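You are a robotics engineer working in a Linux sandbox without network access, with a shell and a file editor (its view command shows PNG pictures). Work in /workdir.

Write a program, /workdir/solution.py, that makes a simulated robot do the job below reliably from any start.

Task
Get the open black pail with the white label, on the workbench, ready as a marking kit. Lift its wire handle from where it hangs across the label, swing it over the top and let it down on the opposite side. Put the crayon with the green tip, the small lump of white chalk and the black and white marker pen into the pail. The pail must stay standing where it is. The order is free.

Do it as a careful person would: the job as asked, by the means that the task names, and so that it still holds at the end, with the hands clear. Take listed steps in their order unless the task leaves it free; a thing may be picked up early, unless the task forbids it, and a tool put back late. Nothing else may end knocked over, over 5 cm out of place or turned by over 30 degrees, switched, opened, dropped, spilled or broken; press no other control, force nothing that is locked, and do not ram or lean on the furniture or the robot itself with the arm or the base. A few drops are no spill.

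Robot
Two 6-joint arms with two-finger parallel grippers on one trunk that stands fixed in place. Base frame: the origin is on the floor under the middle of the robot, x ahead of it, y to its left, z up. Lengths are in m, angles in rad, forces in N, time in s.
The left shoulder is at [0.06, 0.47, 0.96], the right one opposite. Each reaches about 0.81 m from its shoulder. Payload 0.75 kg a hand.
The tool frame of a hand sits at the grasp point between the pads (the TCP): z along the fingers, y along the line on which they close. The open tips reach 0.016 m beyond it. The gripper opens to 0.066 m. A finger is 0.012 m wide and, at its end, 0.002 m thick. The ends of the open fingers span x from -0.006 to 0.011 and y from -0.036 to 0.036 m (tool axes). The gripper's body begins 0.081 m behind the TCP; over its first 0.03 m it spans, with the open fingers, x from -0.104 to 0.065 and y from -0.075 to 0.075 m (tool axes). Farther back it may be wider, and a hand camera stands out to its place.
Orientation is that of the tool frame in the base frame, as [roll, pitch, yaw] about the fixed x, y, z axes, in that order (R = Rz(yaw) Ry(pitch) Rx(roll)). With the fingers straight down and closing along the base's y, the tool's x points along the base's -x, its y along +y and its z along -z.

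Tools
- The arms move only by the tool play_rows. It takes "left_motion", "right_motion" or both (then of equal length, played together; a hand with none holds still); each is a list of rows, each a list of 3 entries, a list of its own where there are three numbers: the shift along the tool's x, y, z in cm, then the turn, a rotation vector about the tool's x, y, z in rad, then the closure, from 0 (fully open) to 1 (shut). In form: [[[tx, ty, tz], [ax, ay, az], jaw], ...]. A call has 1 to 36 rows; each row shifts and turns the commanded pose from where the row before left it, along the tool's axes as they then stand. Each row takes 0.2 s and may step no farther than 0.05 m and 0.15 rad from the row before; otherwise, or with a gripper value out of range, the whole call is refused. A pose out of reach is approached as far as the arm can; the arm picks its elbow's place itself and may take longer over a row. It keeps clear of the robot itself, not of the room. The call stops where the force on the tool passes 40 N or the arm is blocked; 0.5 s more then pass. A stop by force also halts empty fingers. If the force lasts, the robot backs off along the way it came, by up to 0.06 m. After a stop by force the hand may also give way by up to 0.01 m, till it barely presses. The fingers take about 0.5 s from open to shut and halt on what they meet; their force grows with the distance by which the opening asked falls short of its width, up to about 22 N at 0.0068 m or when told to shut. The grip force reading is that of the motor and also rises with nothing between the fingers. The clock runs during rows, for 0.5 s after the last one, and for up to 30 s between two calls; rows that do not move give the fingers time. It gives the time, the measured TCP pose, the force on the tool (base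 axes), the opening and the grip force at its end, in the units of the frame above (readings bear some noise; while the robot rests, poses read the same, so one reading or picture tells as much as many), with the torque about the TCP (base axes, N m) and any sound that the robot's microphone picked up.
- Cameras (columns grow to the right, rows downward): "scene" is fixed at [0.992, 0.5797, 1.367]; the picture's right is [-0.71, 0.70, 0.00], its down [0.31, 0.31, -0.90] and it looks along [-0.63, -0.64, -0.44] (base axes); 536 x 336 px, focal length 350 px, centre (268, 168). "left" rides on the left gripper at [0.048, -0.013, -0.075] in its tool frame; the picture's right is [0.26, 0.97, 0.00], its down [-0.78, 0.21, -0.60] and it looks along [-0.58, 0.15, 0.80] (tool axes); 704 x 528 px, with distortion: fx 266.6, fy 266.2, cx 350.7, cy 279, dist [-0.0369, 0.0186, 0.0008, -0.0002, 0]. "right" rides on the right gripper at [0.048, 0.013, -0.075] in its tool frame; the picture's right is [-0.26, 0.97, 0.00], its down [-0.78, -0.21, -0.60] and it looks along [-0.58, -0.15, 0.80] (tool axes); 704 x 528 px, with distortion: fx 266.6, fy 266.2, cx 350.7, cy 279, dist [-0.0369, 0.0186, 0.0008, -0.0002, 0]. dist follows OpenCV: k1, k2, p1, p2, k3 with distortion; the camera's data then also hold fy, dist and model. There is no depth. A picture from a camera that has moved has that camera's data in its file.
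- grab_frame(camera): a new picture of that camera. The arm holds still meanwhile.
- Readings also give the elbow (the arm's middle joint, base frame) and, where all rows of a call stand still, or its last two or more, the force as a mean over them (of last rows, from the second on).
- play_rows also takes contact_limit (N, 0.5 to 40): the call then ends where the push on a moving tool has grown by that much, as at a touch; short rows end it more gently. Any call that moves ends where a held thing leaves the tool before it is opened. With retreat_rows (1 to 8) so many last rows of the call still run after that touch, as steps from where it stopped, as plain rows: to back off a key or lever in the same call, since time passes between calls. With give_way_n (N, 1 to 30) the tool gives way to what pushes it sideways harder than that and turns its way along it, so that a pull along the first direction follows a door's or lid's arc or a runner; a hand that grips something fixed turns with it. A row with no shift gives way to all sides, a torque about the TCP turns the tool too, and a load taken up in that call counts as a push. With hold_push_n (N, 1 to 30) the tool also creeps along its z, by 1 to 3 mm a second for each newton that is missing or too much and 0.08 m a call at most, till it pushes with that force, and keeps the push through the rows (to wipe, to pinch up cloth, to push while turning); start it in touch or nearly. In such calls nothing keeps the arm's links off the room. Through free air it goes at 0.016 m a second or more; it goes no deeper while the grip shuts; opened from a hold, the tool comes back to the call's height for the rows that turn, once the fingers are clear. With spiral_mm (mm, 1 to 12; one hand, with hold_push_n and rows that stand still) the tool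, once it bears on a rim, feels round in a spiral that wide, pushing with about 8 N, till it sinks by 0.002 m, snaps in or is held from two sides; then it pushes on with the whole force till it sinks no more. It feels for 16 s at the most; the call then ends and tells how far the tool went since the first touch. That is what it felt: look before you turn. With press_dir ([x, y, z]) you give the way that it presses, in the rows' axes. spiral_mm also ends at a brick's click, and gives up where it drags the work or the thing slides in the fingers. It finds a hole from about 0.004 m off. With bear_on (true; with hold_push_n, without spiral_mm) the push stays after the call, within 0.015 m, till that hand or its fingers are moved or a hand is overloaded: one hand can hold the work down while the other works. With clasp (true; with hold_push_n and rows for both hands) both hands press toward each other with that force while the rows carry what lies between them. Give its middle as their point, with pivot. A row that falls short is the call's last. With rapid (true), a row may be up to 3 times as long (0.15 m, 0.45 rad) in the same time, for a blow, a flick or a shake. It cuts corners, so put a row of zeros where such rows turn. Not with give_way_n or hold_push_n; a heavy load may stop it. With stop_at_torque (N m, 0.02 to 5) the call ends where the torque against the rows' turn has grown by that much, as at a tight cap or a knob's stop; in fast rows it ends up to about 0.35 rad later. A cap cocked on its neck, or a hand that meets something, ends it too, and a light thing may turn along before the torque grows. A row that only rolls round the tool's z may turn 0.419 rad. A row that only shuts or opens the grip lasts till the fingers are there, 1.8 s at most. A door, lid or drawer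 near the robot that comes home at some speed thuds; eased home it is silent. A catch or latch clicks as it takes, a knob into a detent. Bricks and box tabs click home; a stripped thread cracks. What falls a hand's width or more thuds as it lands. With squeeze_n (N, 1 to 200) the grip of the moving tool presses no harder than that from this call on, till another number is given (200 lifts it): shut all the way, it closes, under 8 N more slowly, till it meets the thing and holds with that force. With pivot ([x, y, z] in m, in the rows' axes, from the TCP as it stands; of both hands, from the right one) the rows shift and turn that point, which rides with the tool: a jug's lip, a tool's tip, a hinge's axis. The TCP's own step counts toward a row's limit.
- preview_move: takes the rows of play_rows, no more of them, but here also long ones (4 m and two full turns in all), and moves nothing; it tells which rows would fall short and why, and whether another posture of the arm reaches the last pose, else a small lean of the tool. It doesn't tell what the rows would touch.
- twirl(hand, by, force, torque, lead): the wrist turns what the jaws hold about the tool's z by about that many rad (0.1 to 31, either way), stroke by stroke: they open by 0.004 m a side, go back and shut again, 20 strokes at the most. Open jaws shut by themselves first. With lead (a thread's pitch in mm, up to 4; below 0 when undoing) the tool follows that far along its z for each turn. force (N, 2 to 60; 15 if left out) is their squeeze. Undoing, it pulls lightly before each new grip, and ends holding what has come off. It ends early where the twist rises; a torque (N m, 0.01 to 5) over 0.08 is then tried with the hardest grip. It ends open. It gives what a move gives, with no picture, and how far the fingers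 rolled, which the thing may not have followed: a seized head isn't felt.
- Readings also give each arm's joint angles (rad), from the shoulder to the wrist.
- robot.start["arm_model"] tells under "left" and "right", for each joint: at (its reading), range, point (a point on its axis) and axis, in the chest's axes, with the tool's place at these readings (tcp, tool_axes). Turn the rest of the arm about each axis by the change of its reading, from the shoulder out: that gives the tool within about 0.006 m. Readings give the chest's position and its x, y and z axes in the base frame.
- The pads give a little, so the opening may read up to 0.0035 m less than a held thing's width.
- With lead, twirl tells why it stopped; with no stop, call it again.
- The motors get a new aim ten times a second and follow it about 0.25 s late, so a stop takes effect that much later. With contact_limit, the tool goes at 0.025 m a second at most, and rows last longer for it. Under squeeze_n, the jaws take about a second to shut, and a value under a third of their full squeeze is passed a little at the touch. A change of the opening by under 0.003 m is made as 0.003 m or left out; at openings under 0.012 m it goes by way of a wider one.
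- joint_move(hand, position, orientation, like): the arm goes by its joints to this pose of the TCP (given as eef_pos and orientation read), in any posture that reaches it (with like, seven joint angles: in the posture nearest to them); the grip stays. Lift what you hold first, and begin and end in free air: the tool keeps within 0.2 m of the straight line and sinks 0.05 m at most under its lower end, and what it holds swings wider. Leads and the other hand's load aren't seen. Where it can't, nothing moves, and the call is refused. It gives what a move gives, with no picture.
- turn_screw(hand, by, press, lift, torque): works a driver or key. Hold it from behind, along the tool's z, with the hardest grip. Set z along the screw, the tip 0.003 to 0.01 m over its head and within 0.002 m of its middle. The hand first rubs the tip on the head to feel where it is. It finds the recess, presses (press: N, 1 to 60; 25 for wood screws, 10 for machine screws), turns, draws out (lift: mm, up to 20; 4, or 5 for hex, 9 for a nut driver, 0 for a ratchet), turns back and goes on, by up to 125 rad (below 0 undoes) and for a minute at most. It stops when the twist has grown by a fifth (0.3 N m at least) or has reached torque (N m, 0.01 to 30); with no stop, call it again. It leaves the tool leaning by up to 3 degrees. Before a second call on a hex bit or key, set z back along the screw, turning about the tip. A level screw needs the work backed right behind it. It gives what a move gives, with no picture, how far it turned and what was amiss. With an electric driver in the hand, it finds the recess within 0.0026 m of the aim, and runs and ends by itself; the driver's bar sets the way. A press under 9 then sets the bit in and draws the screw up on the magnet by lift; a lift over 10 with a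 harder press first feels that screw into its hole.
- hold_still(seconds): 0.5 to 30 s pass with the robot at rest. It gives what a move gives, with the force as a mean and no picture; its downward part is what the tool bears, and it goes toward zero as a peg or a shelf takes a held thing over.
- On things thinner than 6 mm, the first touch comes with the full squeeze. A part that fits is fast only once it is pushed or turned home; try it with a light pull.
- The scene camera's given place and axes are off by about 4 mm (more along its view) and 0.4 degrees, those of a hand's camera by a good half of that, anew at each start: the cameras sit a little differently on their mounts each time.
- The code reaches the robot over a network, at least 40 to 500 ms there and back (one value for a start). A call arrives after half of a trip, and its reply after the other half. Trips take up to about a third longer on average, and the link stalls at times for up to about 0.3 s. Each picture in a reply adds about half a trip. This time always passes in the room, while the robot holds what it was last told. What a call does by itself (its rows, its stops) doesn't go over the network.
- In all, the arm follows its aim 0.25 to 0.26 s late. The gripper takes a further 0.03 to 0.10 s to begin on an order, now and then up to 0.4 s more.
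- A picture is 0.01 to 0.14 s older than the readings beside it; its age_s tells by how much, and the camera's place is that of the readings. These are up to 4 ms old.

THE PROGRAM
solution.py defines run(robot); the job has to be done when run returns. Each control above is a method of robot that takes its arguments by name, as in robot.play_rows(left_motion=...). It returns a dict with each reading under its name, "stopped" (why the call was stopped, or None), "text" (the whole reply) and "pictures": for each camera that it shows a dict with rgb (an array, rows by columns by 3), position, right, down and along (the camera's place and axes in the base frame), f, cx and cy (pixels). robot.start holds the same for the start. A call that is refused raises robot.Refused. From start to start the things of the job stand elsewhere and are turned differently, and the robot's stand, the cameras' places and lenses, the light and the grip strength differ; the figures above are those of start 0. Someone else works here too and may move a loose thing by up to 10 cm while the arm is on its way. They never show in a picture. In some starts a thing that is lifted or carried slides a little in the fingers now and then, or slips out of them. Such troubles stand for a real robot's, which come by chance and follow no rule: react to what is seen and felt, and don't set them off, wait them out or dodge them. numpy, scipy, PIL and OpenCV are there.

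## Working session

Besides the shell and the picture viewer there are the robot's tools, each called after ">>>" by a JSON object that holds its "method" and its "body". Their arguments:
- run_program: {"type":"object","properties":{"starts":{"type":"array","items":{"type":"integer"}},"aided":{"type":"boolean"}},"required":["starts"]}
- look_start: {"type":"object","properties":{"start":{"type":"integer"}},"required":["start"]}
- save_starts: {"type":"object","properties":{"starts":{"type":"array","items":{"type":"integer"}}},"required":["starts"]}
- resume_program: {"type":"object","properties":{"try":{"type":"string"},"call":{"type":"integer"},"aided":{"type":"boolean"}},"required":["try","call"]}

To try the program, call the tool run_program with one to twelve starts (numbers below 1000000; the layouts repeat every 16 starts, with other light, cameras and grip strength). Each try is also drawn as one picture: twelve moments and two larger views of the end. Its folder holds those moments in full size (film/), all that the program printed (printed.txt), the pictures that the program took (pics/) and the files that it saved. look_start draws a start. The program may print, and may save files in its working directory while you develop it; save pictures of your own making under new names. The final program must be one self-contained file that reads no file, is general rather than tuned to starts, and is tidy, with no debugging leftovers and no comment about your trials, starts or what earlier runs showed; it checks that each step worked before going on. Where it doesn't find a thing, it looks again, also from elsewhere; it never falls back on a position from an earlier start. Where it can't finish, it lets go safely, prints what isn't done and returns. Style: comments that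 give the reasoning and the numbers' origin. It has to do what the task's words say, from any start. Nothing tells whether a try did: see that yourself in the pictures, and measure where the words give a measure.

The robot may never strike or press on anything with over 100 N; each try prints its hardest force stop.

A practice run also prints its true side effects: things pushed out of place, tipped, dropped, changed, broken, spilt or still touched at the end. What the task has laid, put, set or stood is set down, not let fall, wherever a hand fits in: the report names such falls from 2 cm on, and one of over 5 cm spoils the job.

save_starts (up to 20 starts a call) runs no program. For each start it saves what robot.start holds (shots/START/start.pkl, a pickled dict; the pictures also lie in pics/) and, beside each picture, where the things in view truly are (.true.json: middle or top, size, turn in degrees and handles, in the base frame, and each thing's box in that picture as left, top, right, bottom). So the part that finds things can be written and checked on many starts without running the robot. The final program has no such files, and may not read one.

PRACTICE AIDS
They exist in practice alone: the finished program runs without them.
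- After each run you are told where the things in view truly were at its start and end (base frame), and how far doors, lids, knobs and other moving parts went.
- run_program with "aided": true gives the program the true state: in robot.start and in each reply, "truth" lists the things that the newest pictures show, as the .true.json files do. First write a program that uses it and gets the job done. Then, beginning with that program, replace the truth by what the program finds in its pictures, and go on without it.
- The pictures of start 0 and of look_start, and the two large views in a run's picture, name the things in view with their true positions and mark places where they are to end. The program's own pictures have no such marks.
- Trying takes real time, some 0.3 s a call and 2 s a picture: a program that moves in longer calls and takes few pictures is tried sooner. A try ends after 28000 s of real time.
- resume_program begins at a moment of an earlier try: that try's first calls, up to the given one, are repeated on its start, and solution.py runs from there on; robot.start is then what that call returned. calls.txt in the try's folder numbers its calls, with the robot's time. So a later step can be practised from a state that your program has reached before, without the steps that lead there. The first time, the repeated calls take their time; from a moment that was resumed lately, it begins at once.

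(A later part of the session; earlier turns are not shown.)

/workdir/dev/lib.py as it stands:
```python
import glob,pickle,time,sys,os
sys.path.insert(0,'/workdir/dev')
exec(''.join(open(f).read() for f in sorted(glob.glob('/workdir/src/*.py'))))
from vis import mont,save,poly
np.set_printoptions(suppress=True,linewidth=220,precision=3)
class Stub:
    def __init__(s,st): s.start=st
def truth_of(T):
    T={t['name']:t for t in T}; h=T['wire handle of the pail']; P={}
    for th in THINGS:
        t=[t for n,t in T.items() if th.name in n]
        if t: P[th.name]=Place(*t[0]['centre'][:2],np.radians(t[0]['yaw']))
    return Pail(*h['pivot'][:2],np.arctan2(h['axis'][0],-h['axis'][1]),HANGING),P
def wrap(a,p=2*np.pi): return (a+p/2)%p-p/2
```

View /workdir/runs/035_start208/film.png

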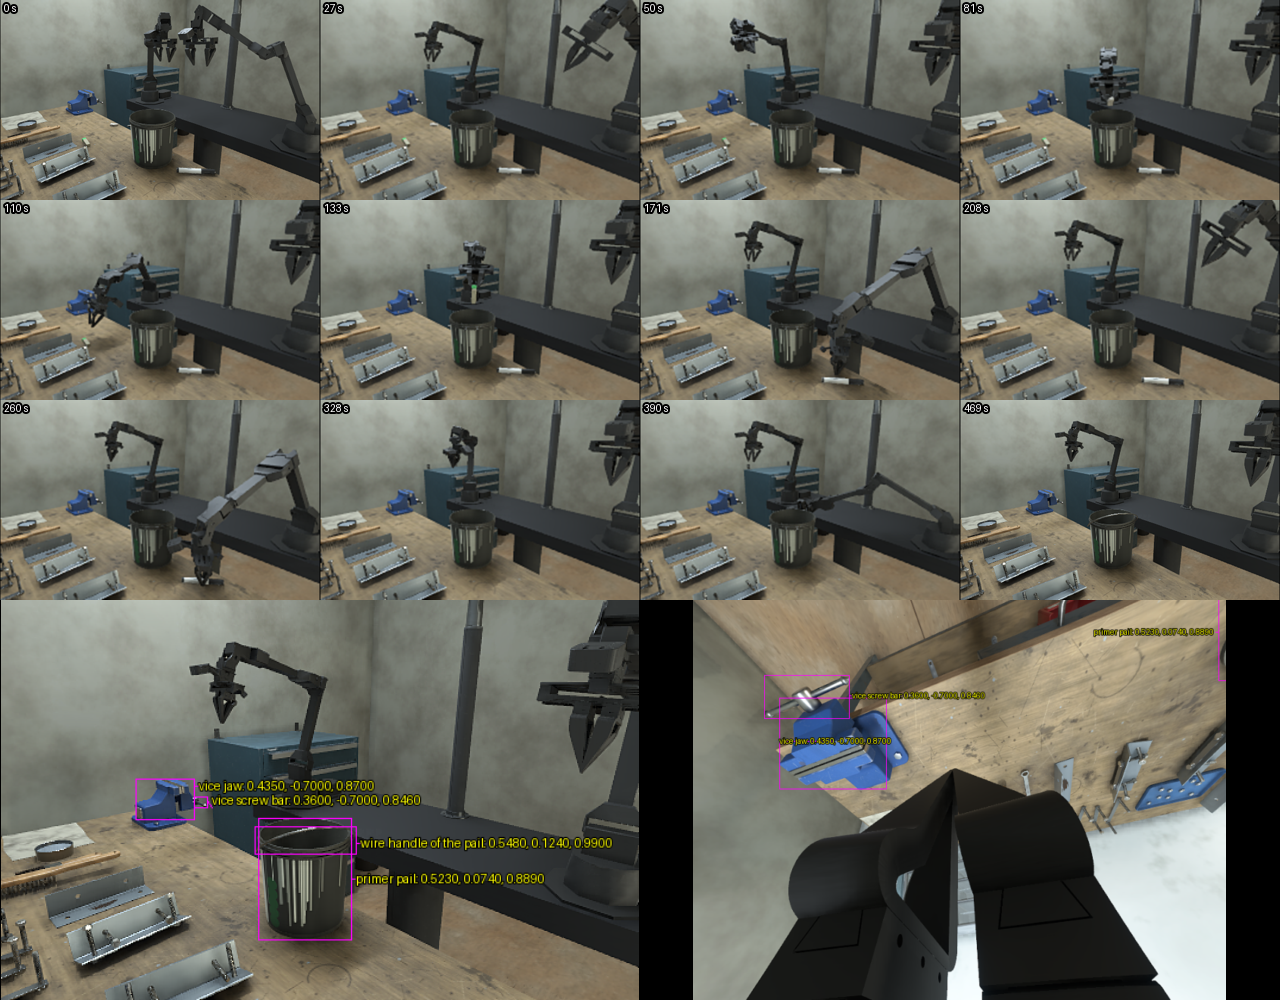

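```bash
cd /workdir && cat runs/035_start207/calls.txt | cut -c1-150 | sed -n 100,125p; ls runs/035_start207 runs/035_start207/film; ls runs/035_start207/pics | grep png | tr '\n' ' '; cat src/4*.py
```

```text
100 242.3 s play_rows
101 242.4 s grab_frame
102 247.4 s play_rows
103 247.4 s grab_frame
104 251.1 s play_rows
105 251.2 s grab_frame
106 262.2 s play_rows
107 264.0 s play_rows
108 271.1 s play_rows
109 271.2 s grab_frame
110 274.8 s play_rows
111 277.5 s play_rows
112 280.2 s play_rows
113 281.2 s play_rows
114 285.4 s play_rows
115 286.4 s play_rows
116 288.6 s play_rows
117 289.9 s play_rows
118 291.6 s play_rows
119 293.8 s play_rows
120 297.4 s play_rows
121 297.5 s grab_frame
122 302.2 s play_rows
123 302.3 s grab_frame
124 306.2 s play_rows
125 306.3 s grab_frame
runs/035_start207:
calls.txt
film
film.png
pics
printed.txt
solution.py

runs/035_start207/film:
00_0s.png
01_19s.png
02_45s.png
03_66s.png
04_89s.png
05_111s.png
06_148s.png
07_174s.png
08_212s.png
09_251s.png
10_302s.png
11_345s.png
000_left.png 000_right.png 000_scene.png 007_left.png 009_left.png 012_left.png 014_left.png 017_left.png 022_right.png 024_right.png 027_right.png 030_right.png 032_right.png 036_right.png 048_right.png 056_right.png 060_right.png 072_right.png 080_right.png 085_left.png 099_left.png 105_left.png 109_left.png 111_left.png 114_left.png 116_left.png 118_left.png 123_right.png 126_right.png 128_right.png 130_right.png 133_right.png 138_left.png 151_left.png 154_left.png 156_left.png 158_left.png 160_left.png 165_right.png 167_right.png 169_right.png 171_right.png 173_right.png # ---------------------------------------------------------------- planning

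CLUTTER_TOP = 0.870     # measured: the tallest thing within reach is a bolted bracket
PLATE_EDGE, PLATE_TOP = 0.20, 0.84      # the plate under the arms, measured, and 0.01 m for the robot's own caution
WANTED_GAP = 0.014      # calibration and tracking each leave some 3 mm, at worst twice that
COST_LIMIT = 30         # plans dearer than this are not carried out; see path_cost
HOVER = 0.09            # from this far back the camera sees a whole thing between the fingers
PINCH_OPENING = 0.026   # leaves 11 mm on each side of the wire
FORK_OPENING = 0.010    # leaves 3 mm, in which it can slide and turn


def box_points(low, high):
    """Points about 0.013 m apart on a box's front face and round its back edge."""
    x, y = (np.linspace(a, b, round((b - a) / 0.013) + 1) for a, b in zip(low[:2], high[:2]))
    face = vector(x[:, None], y, high[2])
    back = np.vstack([face[0], face[-1], face[1:-1, 0], face[1:-1, -1]])[::2] * (1, 1, 0) + low[2] * UP
    return np.vstack([face.reshape(-1, 3), back])


# The hand's measured outline in the tool frame: finger rail, motor block and camera.
BODY = np.vstack([box_points((-0.030, -0.077, -0.095), (0.035, 0.077, -0.069)),
                  box_points((-0.108, -0.023, -0.130), (-0.040, 0.023, -0.088)),
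                  box_points((0.045, -0.035, -0.090), (0.068, 0.035, -0.064))])
HAND = np.vstack([FINGER, FINGER * (1, -1, 1), BODY])
HAND_SPREAD = np.r_[np.repeat([0.5, -0.5], len(FINGER)), np.zeros(len(BODY))]   # shift per m of opening
LINK_RADIUS = 0.04      # wrist and forearm, measured

Load = namedtuple("Load", "points radius")      # balls held in the hand, in the tool frame
NO_LOAD = Load(np.zeros((0, 3)), 0.0)
Plan = namedtuple("Plan", "cost arm choice")    # choice: the values that the search settled on
Moves = namedtuple("Moves", "p R opening dislike load", defaults=[NO_LOAD])


def excess(value, scale):
    """A cost that begins at zero and reaches 1 at `scale`."""
    return (np.maximum(value, 0) / scale) ** 2


def footprints(places, margin):
    """A map with ones where these things lie."""
    covered = np.zeros(bench_grid(0).shape[:2], np.uint8)
    for thing, place in places.items():
        ends = np.round((axis_points(thing, place)[[0, -1], :2] - MAP_CORNER) / CELL).astype(int)[:, ::-1]
        cv2.line(covered, *ends.tolist(), 1, round((thing.width + 2 * margin) / CELL))
    return covered


def closeness(occupied):
    """A map of one less the distance to anything occupied, so that off the map is free."""
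    distance = CELL * cv2.distanceTransform(np.uint8(occupied == 0), cv2.DIST_L2, 5)
    return np.float32(np.maximum(1 - distance, 0))


class World:
    """What the arms have to keep clear of."""

    def __init__(self, pail=None, clutter=None, places=None, hollow=False, handle=True):
        """With `hollow` the hand may reach into the pail and through its handle."""
        self.pail, self.hollow, self.handle = pail, hollow, handle
        self.layers = [] if pail is None else [(closeness(clutter), CLUTTER_TOP),
                                               (closeness(footprints(places, 0)), BENCH + 0.02)]

    def gap(self, points):
        height = points[..., 2]
        if self.pail is None:
            return height - RIM             # the pail may stand anywhere
        # The fingertips have to go down to the bench, and brushing it does no harm.
        gap = height - BENCH + WANTED_GAP - 0.002
        gap = np.minimum(gap, np.hypot(np.maximum(points[..., 0] - PLATE_EDGE, 0), np.maximum(height - PLATE_TOP, 0)))
        for near, top in self.layers:
            gap = np.minimum(gap, np.hypot(1 - on_map(near, points), np.maximum(height - top, 0)))
        local = points - (self.pail.x, self.pail.y, HINGE)
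        outside, above = np.hypot(local[..., 0], local[..., 1]) - wall_radius(height), height - RIM
        outside = (np.abs(outside) if self.hollow else outside) - HALF_WALL
        gap = np.minimum(gap, np.hypot(np.maximum(outside, 0), np.maximum(above, 0))
                         + np.minimum(np.maximum(outside, above), 0))
        if self.handle:
            out, along, off = np.moveaxis(local @ handle_axes(self.pail.yaw, self.pail.handle), -1, 0)
            beyond = (np.hypot(out / HANDLE_REACH, along / HANDLE_HALF_SPAN) - 1) * HANDLE_HALF_SPAN
            beyond = np.maximum(np.abs(beyond) if self.hollow else np.maximum(beyond, 0), -out)
            gap = np.minimum(gap, np.hypot(beyond, off) - 0.002)
        return gap

    def arm_gap(self, arm, q, opening, load=NO_LOAD):
        """The least gap of hand, load, wrist and forearm in each posture."""
        p, R, elbow = arm.frames(q, arm.errors)
        wrist = p - arm.hand * R[..., 2]
        hand = HAND + vector(0, np.asarray(opening)[..., None] * HAND_SPREAD, 0)
        links = np.stack([wrist + back * R[..., 2] for back in (0.07, 0.035)]
                         + [wrist + share * (elbow - wrist) for share in np.linspace(0, 0.75, 6)], -2)
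        gap = np.minimum(self.gap(p[..., None, :] + hand @ inverse(R)).min(-1), self.gap(links).min(-1) - LINK_RADIUS)
        if load.points.size:
            gap = np.minimum(gap, self.gap(p[..., None, :] + load.points @ inverse(R)).min(-1) - load.radius)
        return gap


def posture_cost(arm, q):
    beyond = np.maximum(arm.limits[0] - q, q - arm.limits[1])
    cost = (excess(beyond + 0.12, 0.015).sum(-1)            # room for the lag that is commanded on top
            + excess(0.9 - q[..., ELBOW], 0.12)             # see Arm.follow
            + excess(0.55 - q[..., ELBOW], 0.02)            # the end of the arm's reach
            + excess(0.4 - q[..., WRIST], 0.04)             # a straight wrist makes the rolls race
            + excess(np.abs(q[..., FOREARM]) - 1.3, 0.2))   # far from the postures of the calibration
    # A joint that leaps between two steps has run off the end of its range.
    return cost.max(-1) + excess(np.abs(np.diff(q, axis=-2)).max((-1, -2)) - 0.5, 0.05)


def path_cost(world, arm, moves, bound):
    """About 1 for each mild drawback; a gap of 4 mm costs about 8, and touching passes COST_LIMIT."""
    q = arm.solve(moves.p, moves.R)
    cost = moves.dislike + posture_cost(arm, q)
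    worth = cost < bound
    if worth.any():
        opening = np.broadcast_to(moves.opening, q.shape[:2])[worth]
        points = moves.load.points
        load = Load(points[worth] if points.ndim > 2 else points, moves.load.radius)
        gap = world.arm_gap(arm, q[worth], opening, load)
        pinch = excess(WANTED_GAP - gap, 0.004) + excess(0.004 - gap, 0.0009)
        cost[worth] += pinch.max(-1) + pinch.mean(-1) / 3
    return cost


def plan(world, arm, shape, low, high, starts=()):
    """The best of the moves that shape(choices) describes."""
    def cost(tries, bound):
        if np.isinf(bound):
            # Of the first tries only the tenth with the best postures is checked for gaps.
            rough = path_cost(world, arm, shape(tries), -np.inf)
            bound = np.quantile(rough, 0.1)
            return np.where(rough < bound, path_cost(world, arm, shape(tries), bound), np.inf)
        return path_cost(world, arm, shape(tries), bound)

    choice, least = search(cost, low, high, 2500, starts)
    return Plan(least, arm, choice)


def unfold(found, shape):
    """A plan's joint angles and moves."""
    moves = shape(found.choice[None])
    return found.arm.solve(moves.p, moves.R)[0], moves


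# Swivel against the thing's axis, lean, side tilt, place along the thing, and the room beside each finger.
GRASP_RANGE = (-np.pi, -0.95, -0.5, -1, 0.007), (np.pi, 0.95, 0.5, 1, 0.018)


def grasp_moves(thing, place, choices, steps=5):
    """From a hover straight along the fingers to a thing on the bench.

    Tilted sideways, the open hand has one finger too high when the other is at the
    bench. So it narrows round the thing before it takes its last step down.
    """
    swivel, lean, side, offset, room = choices.T
    # A short thing may also be taken by its ends, with 7 mm to spare on each side.
    endwise = (thing.length < OPEN - 0.014) & (np.abs(np.cos(swivel)) < 0.6)
    skew = (swivel - endwise * np.pi / 2 + np.pi / 2) % np.pi - np.pi / 2
    # Of a long thing only the 0.046 m beside the fingers add to its width.
    across = thing.width * np.abs(np.cos(swivel)) + min(thing.length, 0.046) * np.abs(np.sin(swivel))
    wide = np.minimum(across + 2 * room, OPEN)
    narrow = np.minimum(np.where(endwise, thing.length, thing.width) + 0.006, wide)
    # Askew, one pad meets the thing nearer its end than the other.
    offset = offset * np.maximum(thing.length / 2 - 0.02 - 0.02 * np.abs(np.sin(skew)), 0)
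    R = downward(place.yaw + swivel, lean, side)
    spot = vector(place.x, place.y, BENCH + thing.height / 2) + offset[:, None] * heading(place.yaw)
    # How far the fingertips' lowest edge passes the thing's middle, when it stops 2 mm over the bench.
    first, last = (thing.height / 2 - 0.002 - (span / 2 + 0.002) * np.abs(np.sin(side)) for span in (wide, narrow))
    reach = (np.c_[first[:, None].repeat(steps, 1), last] - 0.008 * np.abs(np.sin(lean))[:, None]) / -R[:, 2, 2:]
    back = np.r_[np.linspace(HOVER, 0, steps), 0] + TIP - reach
    p = (spot - PAD_OFFSET * R[..., 0])[:, None] - back[..., None] * R[:, None, :, 2]
    # The closing pads turn the thing into line with them.
    lying = axis_points(thing, Place(0, 0, 0))[:, :1] - offset[:, None, None]
    held = (spot[:, None] + lying * heading(place.yaw + skew)[:, None] - p[:, -1:]) @ R
    # Best is upright, square, in the middle and with room. Unless the tips pass the
    # middle of a round thing by some 4 mm, they squeeze it out downward.
    dislike = ((lean / 0.6) ** 2 + (side / 0.2) ** 2 + (skew / 0.2) ** 2 + (offset / 0.025) ** 2
               + endwise * (4 + (skew / 0.1) ** 2) + excess(0.018 - (wide - across) / 2, 0.006)
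               + excess(0.004 - last, 0.0012) + excess(-0.003 - first, 0.002))
    # The thing itself may lie close to something, so it only has to stay out of it.
    return Moves(p, R[:, None], np.c_[wide[:, None].repeat(steps, 1), narrow], dislike,
                 Load(held[:, None], thing.width / 2 - 0.01))


# Yaw, lean, side tilt; the thing's place against the rim's middle; slant of the way in.
DROP_RANGE = (-np.pi, -1.1, -1.1, -0.06, -0.06, -0.1, 0), (np.pi, 1.1, 1.1, 0.06, 0.06, 0.02, 1)


def drop_moves(pail, load, opening, taken, choices, steps=6):
    """From above the rim as far into the pail as the hand, which is wider than it, can go."""
    R = downward(*choices[:, :3].T)
    p = (pail.x, pail.y, RIM) + choices[:, 3:6] - R @ load.points.mean(0)
    held = p[:, None] + load.points @ inverse(R)
    way = unit(UP - choices[:, 6:] * (UP + R[..., 2]))
    lowest = np.minimum(held[..., 2].min(1) - load.radius, p[:, 2] - TIP)
    back = np.linspace(1, 0, steps)[:, None] * ((RIM + 0.03 - lowest) / way[:, 2])[:, None, None]
    # The lower the better. The thing may have slid in the fingers: keep all of it 0.025 m inside the wall.
    spread = length(held[..., :2] - (pail.x, pail.y)).max(1) + load.radius
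    dislike = ((choices[:, 5] + 0.1) / 0.015 + excess(spread - RIM_RADIUS + 0.025, 0.005)
               + angle_between(R, taken) / 3)
    return Moves(p[:, None] + back * way[:, None], R[:, None], opening, dislike, load)


# Two slants of the line of sight; the picture's turn about it; the target's angle below the
# picture's middle; the distance. A thing shows above the fingertips, and at 0.7 rad its height
# blurs its outline by as much as its width. The pail's floor fits between the open fingers.
CLOSE_UP_RANGE = (-0.7, -0.7, -np.pi, -0.6, 0.18), (0.7, 0.7, np.pi, -0.35, 0.32)
PEEK_RANGE = (-0.15, -0.15, -np.pi, -0.55, 0.31), (0.15, 0.15, np.pi, 0.05, 0.36)


def sight_moves(target, mount, like, pail, choices):
    """A pose, oriented about as `like`, whose camera looks down on the target past the pail, if any."""
    sight = turn("XY", choices[:, 0], choices[:, 1])
    R = sight @ turn("ZX", choices[:, 2], np.pi + choices[:, 3]) @ mount[1].T
    eye = target + choices[:, 4:] * sight[..., 2]
    # Best is steep, near and with little turning; the pail in the way outweighs all of that.
    dislike = ((choices[:, :2] / 0.3) ** 2).sum(1) + angle_between(R, like) + choices[:, 4] / 0.1
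    # The picture's top edge is 0.8 rad up, and half the pen spans 0.35 rad from close by.
    dislike += excess(-0.45 - choices[:, 3], 0.1)
    if pail:
        dislike += 10 * behind_wall(pail, eye, target, 0.015)
    return Moves((eye - R @ mount[0])[:, None].repeat(2, 1), R[:, None], OPEN, dislike)


# The swing's stages: up to the wire, lifting, over the top, lowering, away. Near the top a
# pinch a few mm off the handle's circle would lift or drag the light pail, so between these
# elevations the wire only rests in the fingers' fork and slides along them as it needs to.
LOOSE = np.radians([25, 105])

# The piece of wire to take; then the hand's roll about it and lean along it between the stages.
# At no roll the fingers point at the hinge; a fork rolled by over 0.95 rad would lose the wire.
SWING_RANGE = (-3.99, 0.2, -0.8, -0.95, -1.9, *[-0.8] * 4), (3.99, 1.9, 0.8, 0.8, 0.8, *[0.8] * 4)


def swing_moves(pail, flip, choices, steps=(3, 3, 5, 3, 2)):
    """Round the hinge with the wire; `steps` counts the poses of each stage, after the very first.

    The pads close square to the middle of one straight piece. Askew they would
    turn the light pail until the wire lay flat on them.
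    """
    stage = np.interp(np.arange(sum(steps) + 1), np.cumsum([0, *steps]), range(6))
    blend = np.array([np.interp(stage, range(1, 5), knot) for knot in np.eye(4)])
    piece, rolls, leans = np.floor(choices[:, :1]) + 0.5, choices[:, 1:5], choices[:, 5:9]
    # A lower finger aims 5 mm high, so that it meets the wire first, which is free to go up.
    elevation = vector(HANGING + 0.045 * np.cos(rolls[:, 0]), *LOOSE, SWUNG) @ blend
    angle = piece * np.pi / HANDLE_PIECES
    bend = np.arctan2(HANDLE_REACH * np.sin(angle), HANDLE_HALF_SPAN * np.cos(angle))
    pointing_in = np.array([[0, 0, -1], [-1, 0, 0], [0, 1, 0]])
    R = (handle_axes(pail.yaw, elevation) @ turn("ZY", bend, -rolls @ blend) @ pointing_in
         @ turn("YZ", leans @ blend, flip * np.pi))
    # How far up the fingers the wire lies. It is taken in the middle of the pads, which are
    # 0.016 m long, and then goes behind them, where even shut fingers leave it some play.
    depth = np.interp(stage, [0, 1, 2, 2.25, 4, 5], [-0.055, 0.009, 0.009, 0.02, 0.02, -0.035])
    p = (handle_point(pail._replace(handle=elevation), piece)
         + (depth - TIP)[:, None] * R[..., 2] - PAD_OFFSET * R[..., 0])
    # Pieces far from the middle have a short lever, and a lean that changes in a pinch twists the wire.
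    dislike = ((piece[:, 0] / 1.5) ** 2 + ((leans / 0.4) ** 2).mean(1) + ((np.diff(leans)[:, ::2] / 0.3) ** 2).sum(1)
               + ((rolls / (1.5, 0.6, 0.6, 1.5)) ** 2).sum(1))
    return Moves(p, R, np.where((stage > 1) & (stage < 4), FORK_OPENING, PINCH_OPENING), dislike)


def route(world, arm, goal, load=NO_LOAD, front_edge=-np.inf):
    """Joint angles that lead to `goal`, by way of two corners if the straight way is not clear.

    With `front_edge` the hand stays 0.1 m behind that edge, so that a load is over the bench.
    """
    start = arm.q

    def corners(choices):
        shifts = np.pad(choices.reshape(-1, 2, 3), ((0, 0), (1, 1), (0, 3)))
        return np.array([start, start, goal, goal]) + shifts

    shares = np.r_[np.linspace(0, 1, 7)[:-1], np.linspace(1, 2, 17)[:-1], np.linspace(2, 3, 7)]
    blend = np.array([np.interp(shares, range(4), knot) for knot in np.eye(4)]).T
    end_gaps = world.arm_gap(arm, np.array([start, goal]), arm.width, load)

    def cost(choices, bound):
        q = blend @ corners(choices)
        p = arm.pose(q)[0]
        travel = np.cumsum(length(np.diff(p, axis=1, prepend=p[:, :1])), 1)
        # Each 0.1 m costs 1, and the elbow should get no straighter than at the ends.
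        costs = 10 * travel[:, -1] + excess(min(0.9, start[ELBOW], goal[ELBOW]) - q[..., ELBOW].min(1), 0.05)
        worth = costs < bound
        if worth.any():
            costs += excess(np.minimum(p[:, [0, -1], 0].min(1), front_edge + 0.1) - p[..., 0].min(1), 0.02)
            # At speed the hand strays by 0.02 m; the gap may shrink only toward the route's ends.
            wanted = np.minimum(end_gaps[0] + travel / 4, end_gaps[1] + (travel[:, -1:] - travel) / 4).clip(max=0.035)
            costs[worth] += excess(wanted[worth] - world.arm_gap(arm, q[worth], arm.width, load), 0.004).max(1)
        return costs

    choice = np.zeros(6)
    if cost(choice[None], np.inf)[0] > cost(choice[None], -np.inf)[0] + 0.5:
        # The corners are the two ends with base, shoulder and elbow shifted; mostly a lift will do.
        lifts = [np.array([0, -lift, 0, 0, -lift, 0]) for lift in (0.2, 0.4, 0.6)]
        choice, least = search(cost, np.tile([-0.4, -0.8, -0.3], 2), np.tile([0.4, 0.1, 0.5], 2), 60, lifts)
        if least > COST_LIMIT:
            raise Setback(f"there is no clear way for the {arm.side} arm")
    path, points = [], corners(choice[None])[0]
        # Rows of at most 0.03 m and 0.12 rad: 0.15 m a second shakes nothing loose.
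        travel = length(np.diff(arm.pose(np.linspace(a, b, 9))[0], axis=0)).sum()
        count = int(np.ceil(max(travel / 0.03, np.abs(b - a).max() / 0.12)))
        path += list(np.linspace(a, b, count + 1)[1:])
    return np.array(path + [goal])
```

View /workdir/runs/035_start207/film.png

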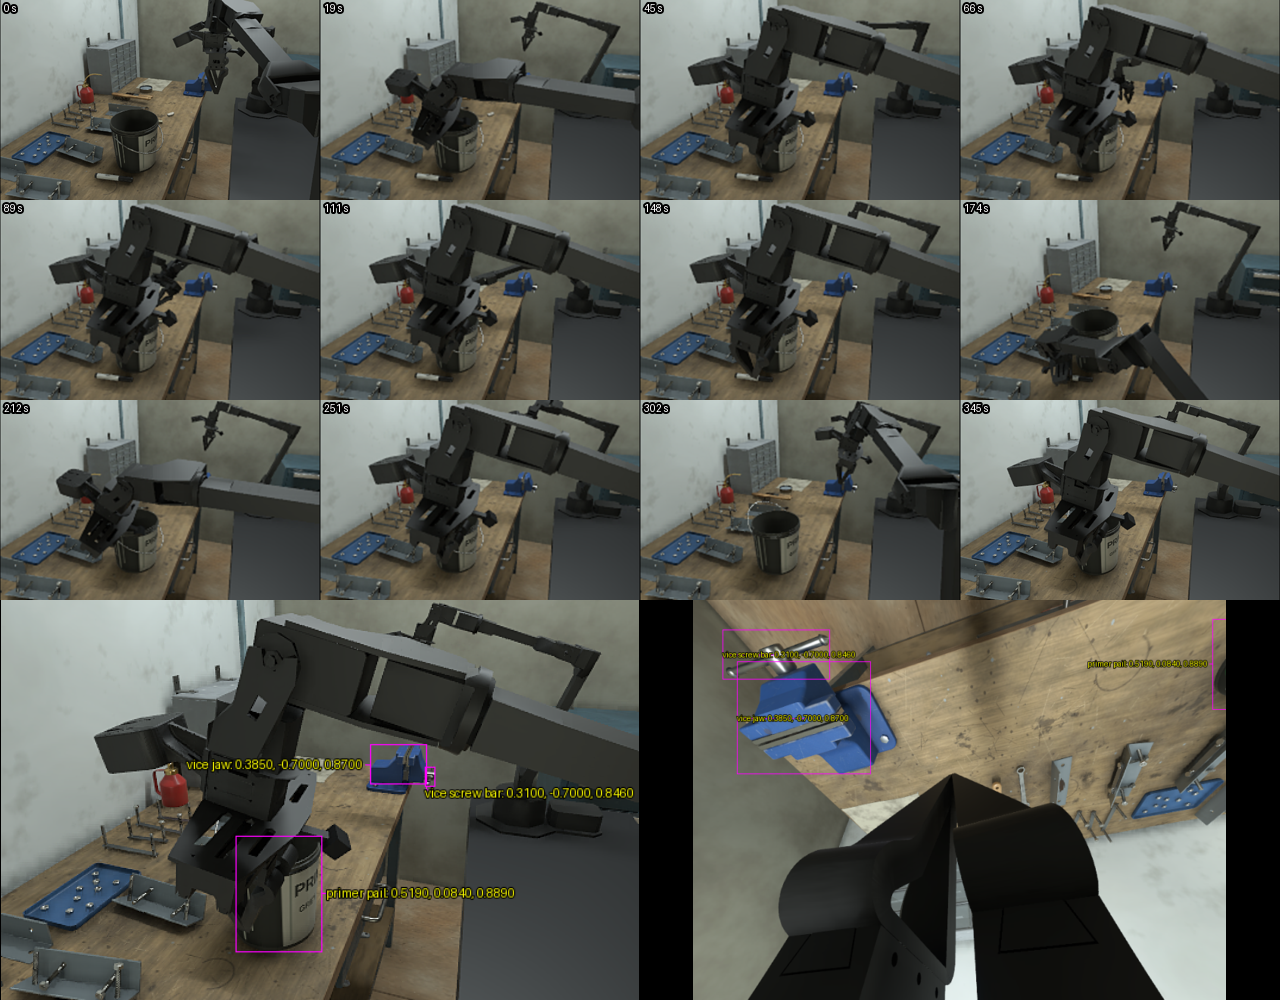

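```bash
cd /workdir && cat dev/replay.py; echo ------; cat dev/replay2.py; echo ------; cat build.sh; ls src dev
```

```text
# rebuild the views of a run from its log.pkl
exec(open('/workdir/dev/lib.py').read())
def replay(folder,upto=None,adjust=True):
    L=pickle.load(open(folder+'/log.pkl','rb')); st=L['start']; st['pictures']={h:next(l['pic'] for l in L['looks'] if l['side']==h) for h in('left','right')}
    arms=[Arm(Stub(st),'left'),Arm(Stub(st),'right')]; cal=Calibration(arms); V=[]
    for i,l in enumerate(L['looks'][:upto]):
        a=arms[l['side']=='right']; a.q=l['q']; a.width=l['width']
        v=View(a,l['pic']); v.rgb=l['pic']['rgb']; v.log=l; cal.add(v); V.append(v)
        if i==9: cal.leave_out_floor(V); cal.adjust()
    cal.adjust(); return arms,cal,V
def draw(v,pail=None):
    im=v.rgb.copy(); im[(v.free<.5)&(cv2.dilate(v.free,np.ones((3,3)))>.5)]=(255,0,255)
    if pail:
        c=ring(pail[:2],RIM_RADIUS,RIM,60); poly(im,v.project(np.r_[c,c[:1]]),(0,255,0))
        poly(im,v.project(handle_point(pail,np.linspace(-6,6,13))),(255,0,0))
    return im
------
# rebuild the survey views of an unaided run from its pictures (joint angles by IK from the camera pose)
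exec(open('/workdir/dev/lib.py').read())
import json
from PIL import Image
def load(f):
    j=json.load(open(f)); j['rgb']=np.asarray(Image.open(f[:-4]+'png').convert('RGB')); return j
def replay2(folder,files):
    n=int(folder.split('start')[1]); st=pickle.load(open(f'shots/{n if os.path.exists(f"shots/{n}") else n%16}/start.pkl','rb'))
    arms=[Arm(Stub(st),'left'),Arm(Stub(st),'right')]; cal=Calibration(arms); V=[]
    for f in files:
        a=arms['right' in f.split('/')[-1]]; j=load(f); C=Rotation.from_matrix(np.array([j[w] for w in('right','down','along')]).T).as_matrix()
        R=C@a.mount[1].T; a.q=a.solve(np.array(j['position'])-R@a.mount[0],R); a.width=0
        v=View(a,j); v.rgb=j['rgb']; cal.add(v); V.append(v)
        if len(V)==10: cal.leave_out_floor(V)
    cal.adjust(); return arms,cal,V
if __name__=='__main__':
    d=sys.argv[1]; F=[f for f in sorted(glob.glob(d+'/pics/*_[lr]*.json')) if '/000' not in f]
    tp,_=truth_of(json.load(open(f"shots/{int(d.split('start')[1])%16}/pics/000_scene.true.json"))['things']); ims=[]
    for k in map(int,sys.argv[2:]):
        arms,cal,V=replay2(d,F[:k+10] if k else F[:10]); V=V[-10:]
        c,s=find_rim(V,dark_discs(V)); p,w=find_handle(V,c,HANGING,np.radians(np.arange(0,360,2)))
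        al=np.linspace(-6,6,49); yaws=np.radians(np.arange(0,360,2)); sup=edge_support(V,handle_point(Pail(c[0],c[1],yaws[:,None],HANGING),al),Pail(*c,0,HANGING))
        print('rim %.2f'%s,c-tp[:2],'wire %.2f dyaw %.1f'%(w,np.degrees(wrap(p.yaw-tp.yaw))),'best elsewhere %.2f'%sup[np.abs(wrap(yaws-tp.yaw))>.3].max(),[cal.support(a) for a in arms],[np.degrees(a.errors[:6]).round(1) for a in arms])
        print(' each',np.array([edge_support([v],handle_point(p,al),p) for v in V]).round(2))
        for v in V:
            u=v.project(vector(*c,.93)); im=v.rgb.copy()
            for q in v.project(handle_point(p,np.linspace(-6,6,13))): cv2.circle(im,tuple(int(x) for x in q),1,(255,0,0),-1)
            ims.append(cv2.getRectSubPix(im,(240,240),tuple(map(float,np.clip(u,0,(703,527))))))
    Image.fromarray(np.vstack([np.hstack(ims[i:i+5]) for i in range(0,len(ims),5)])).save('m.png')
------
#!/bin/bash
cd /workdir; cat src/*.py > solution.py; [ "$1" = -d ] && cat dev/tail.py >> solution.py; python3 -m py_compile solution.py && rm -rf __pycache__; wc -l solution.py
dev:
ba.py
ba2.py
ba3.py
base.py
cache
dbg.py
ed.py
exp_depth.py
exp_drop.py
exp_lift.py
exp_swing.py
f1.py
fake.py
final_a.py
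final_b.py
good_018.py
good_024.py
inside.py
kin.py
kin2.py
lib.py
lifts.py
maps.py
moved.py
o1.py
o2.py
o3.py
p_motion.py
peeks
replay.py
replay2.py
src_026
sum.py
t1.py
t10.py
t11.py
t2.py
t3.py
t4.py
t5.py
t6.py
t7.py
t8.py
t9.py
tail.py
v1.py
v2.py
v3.py
v4.py
v5.py
v6.py
v7.py
v8.py
vis.py

src:
1_base.py
2_arm.py
3_see.py
4_plan.py
5_job.py
```

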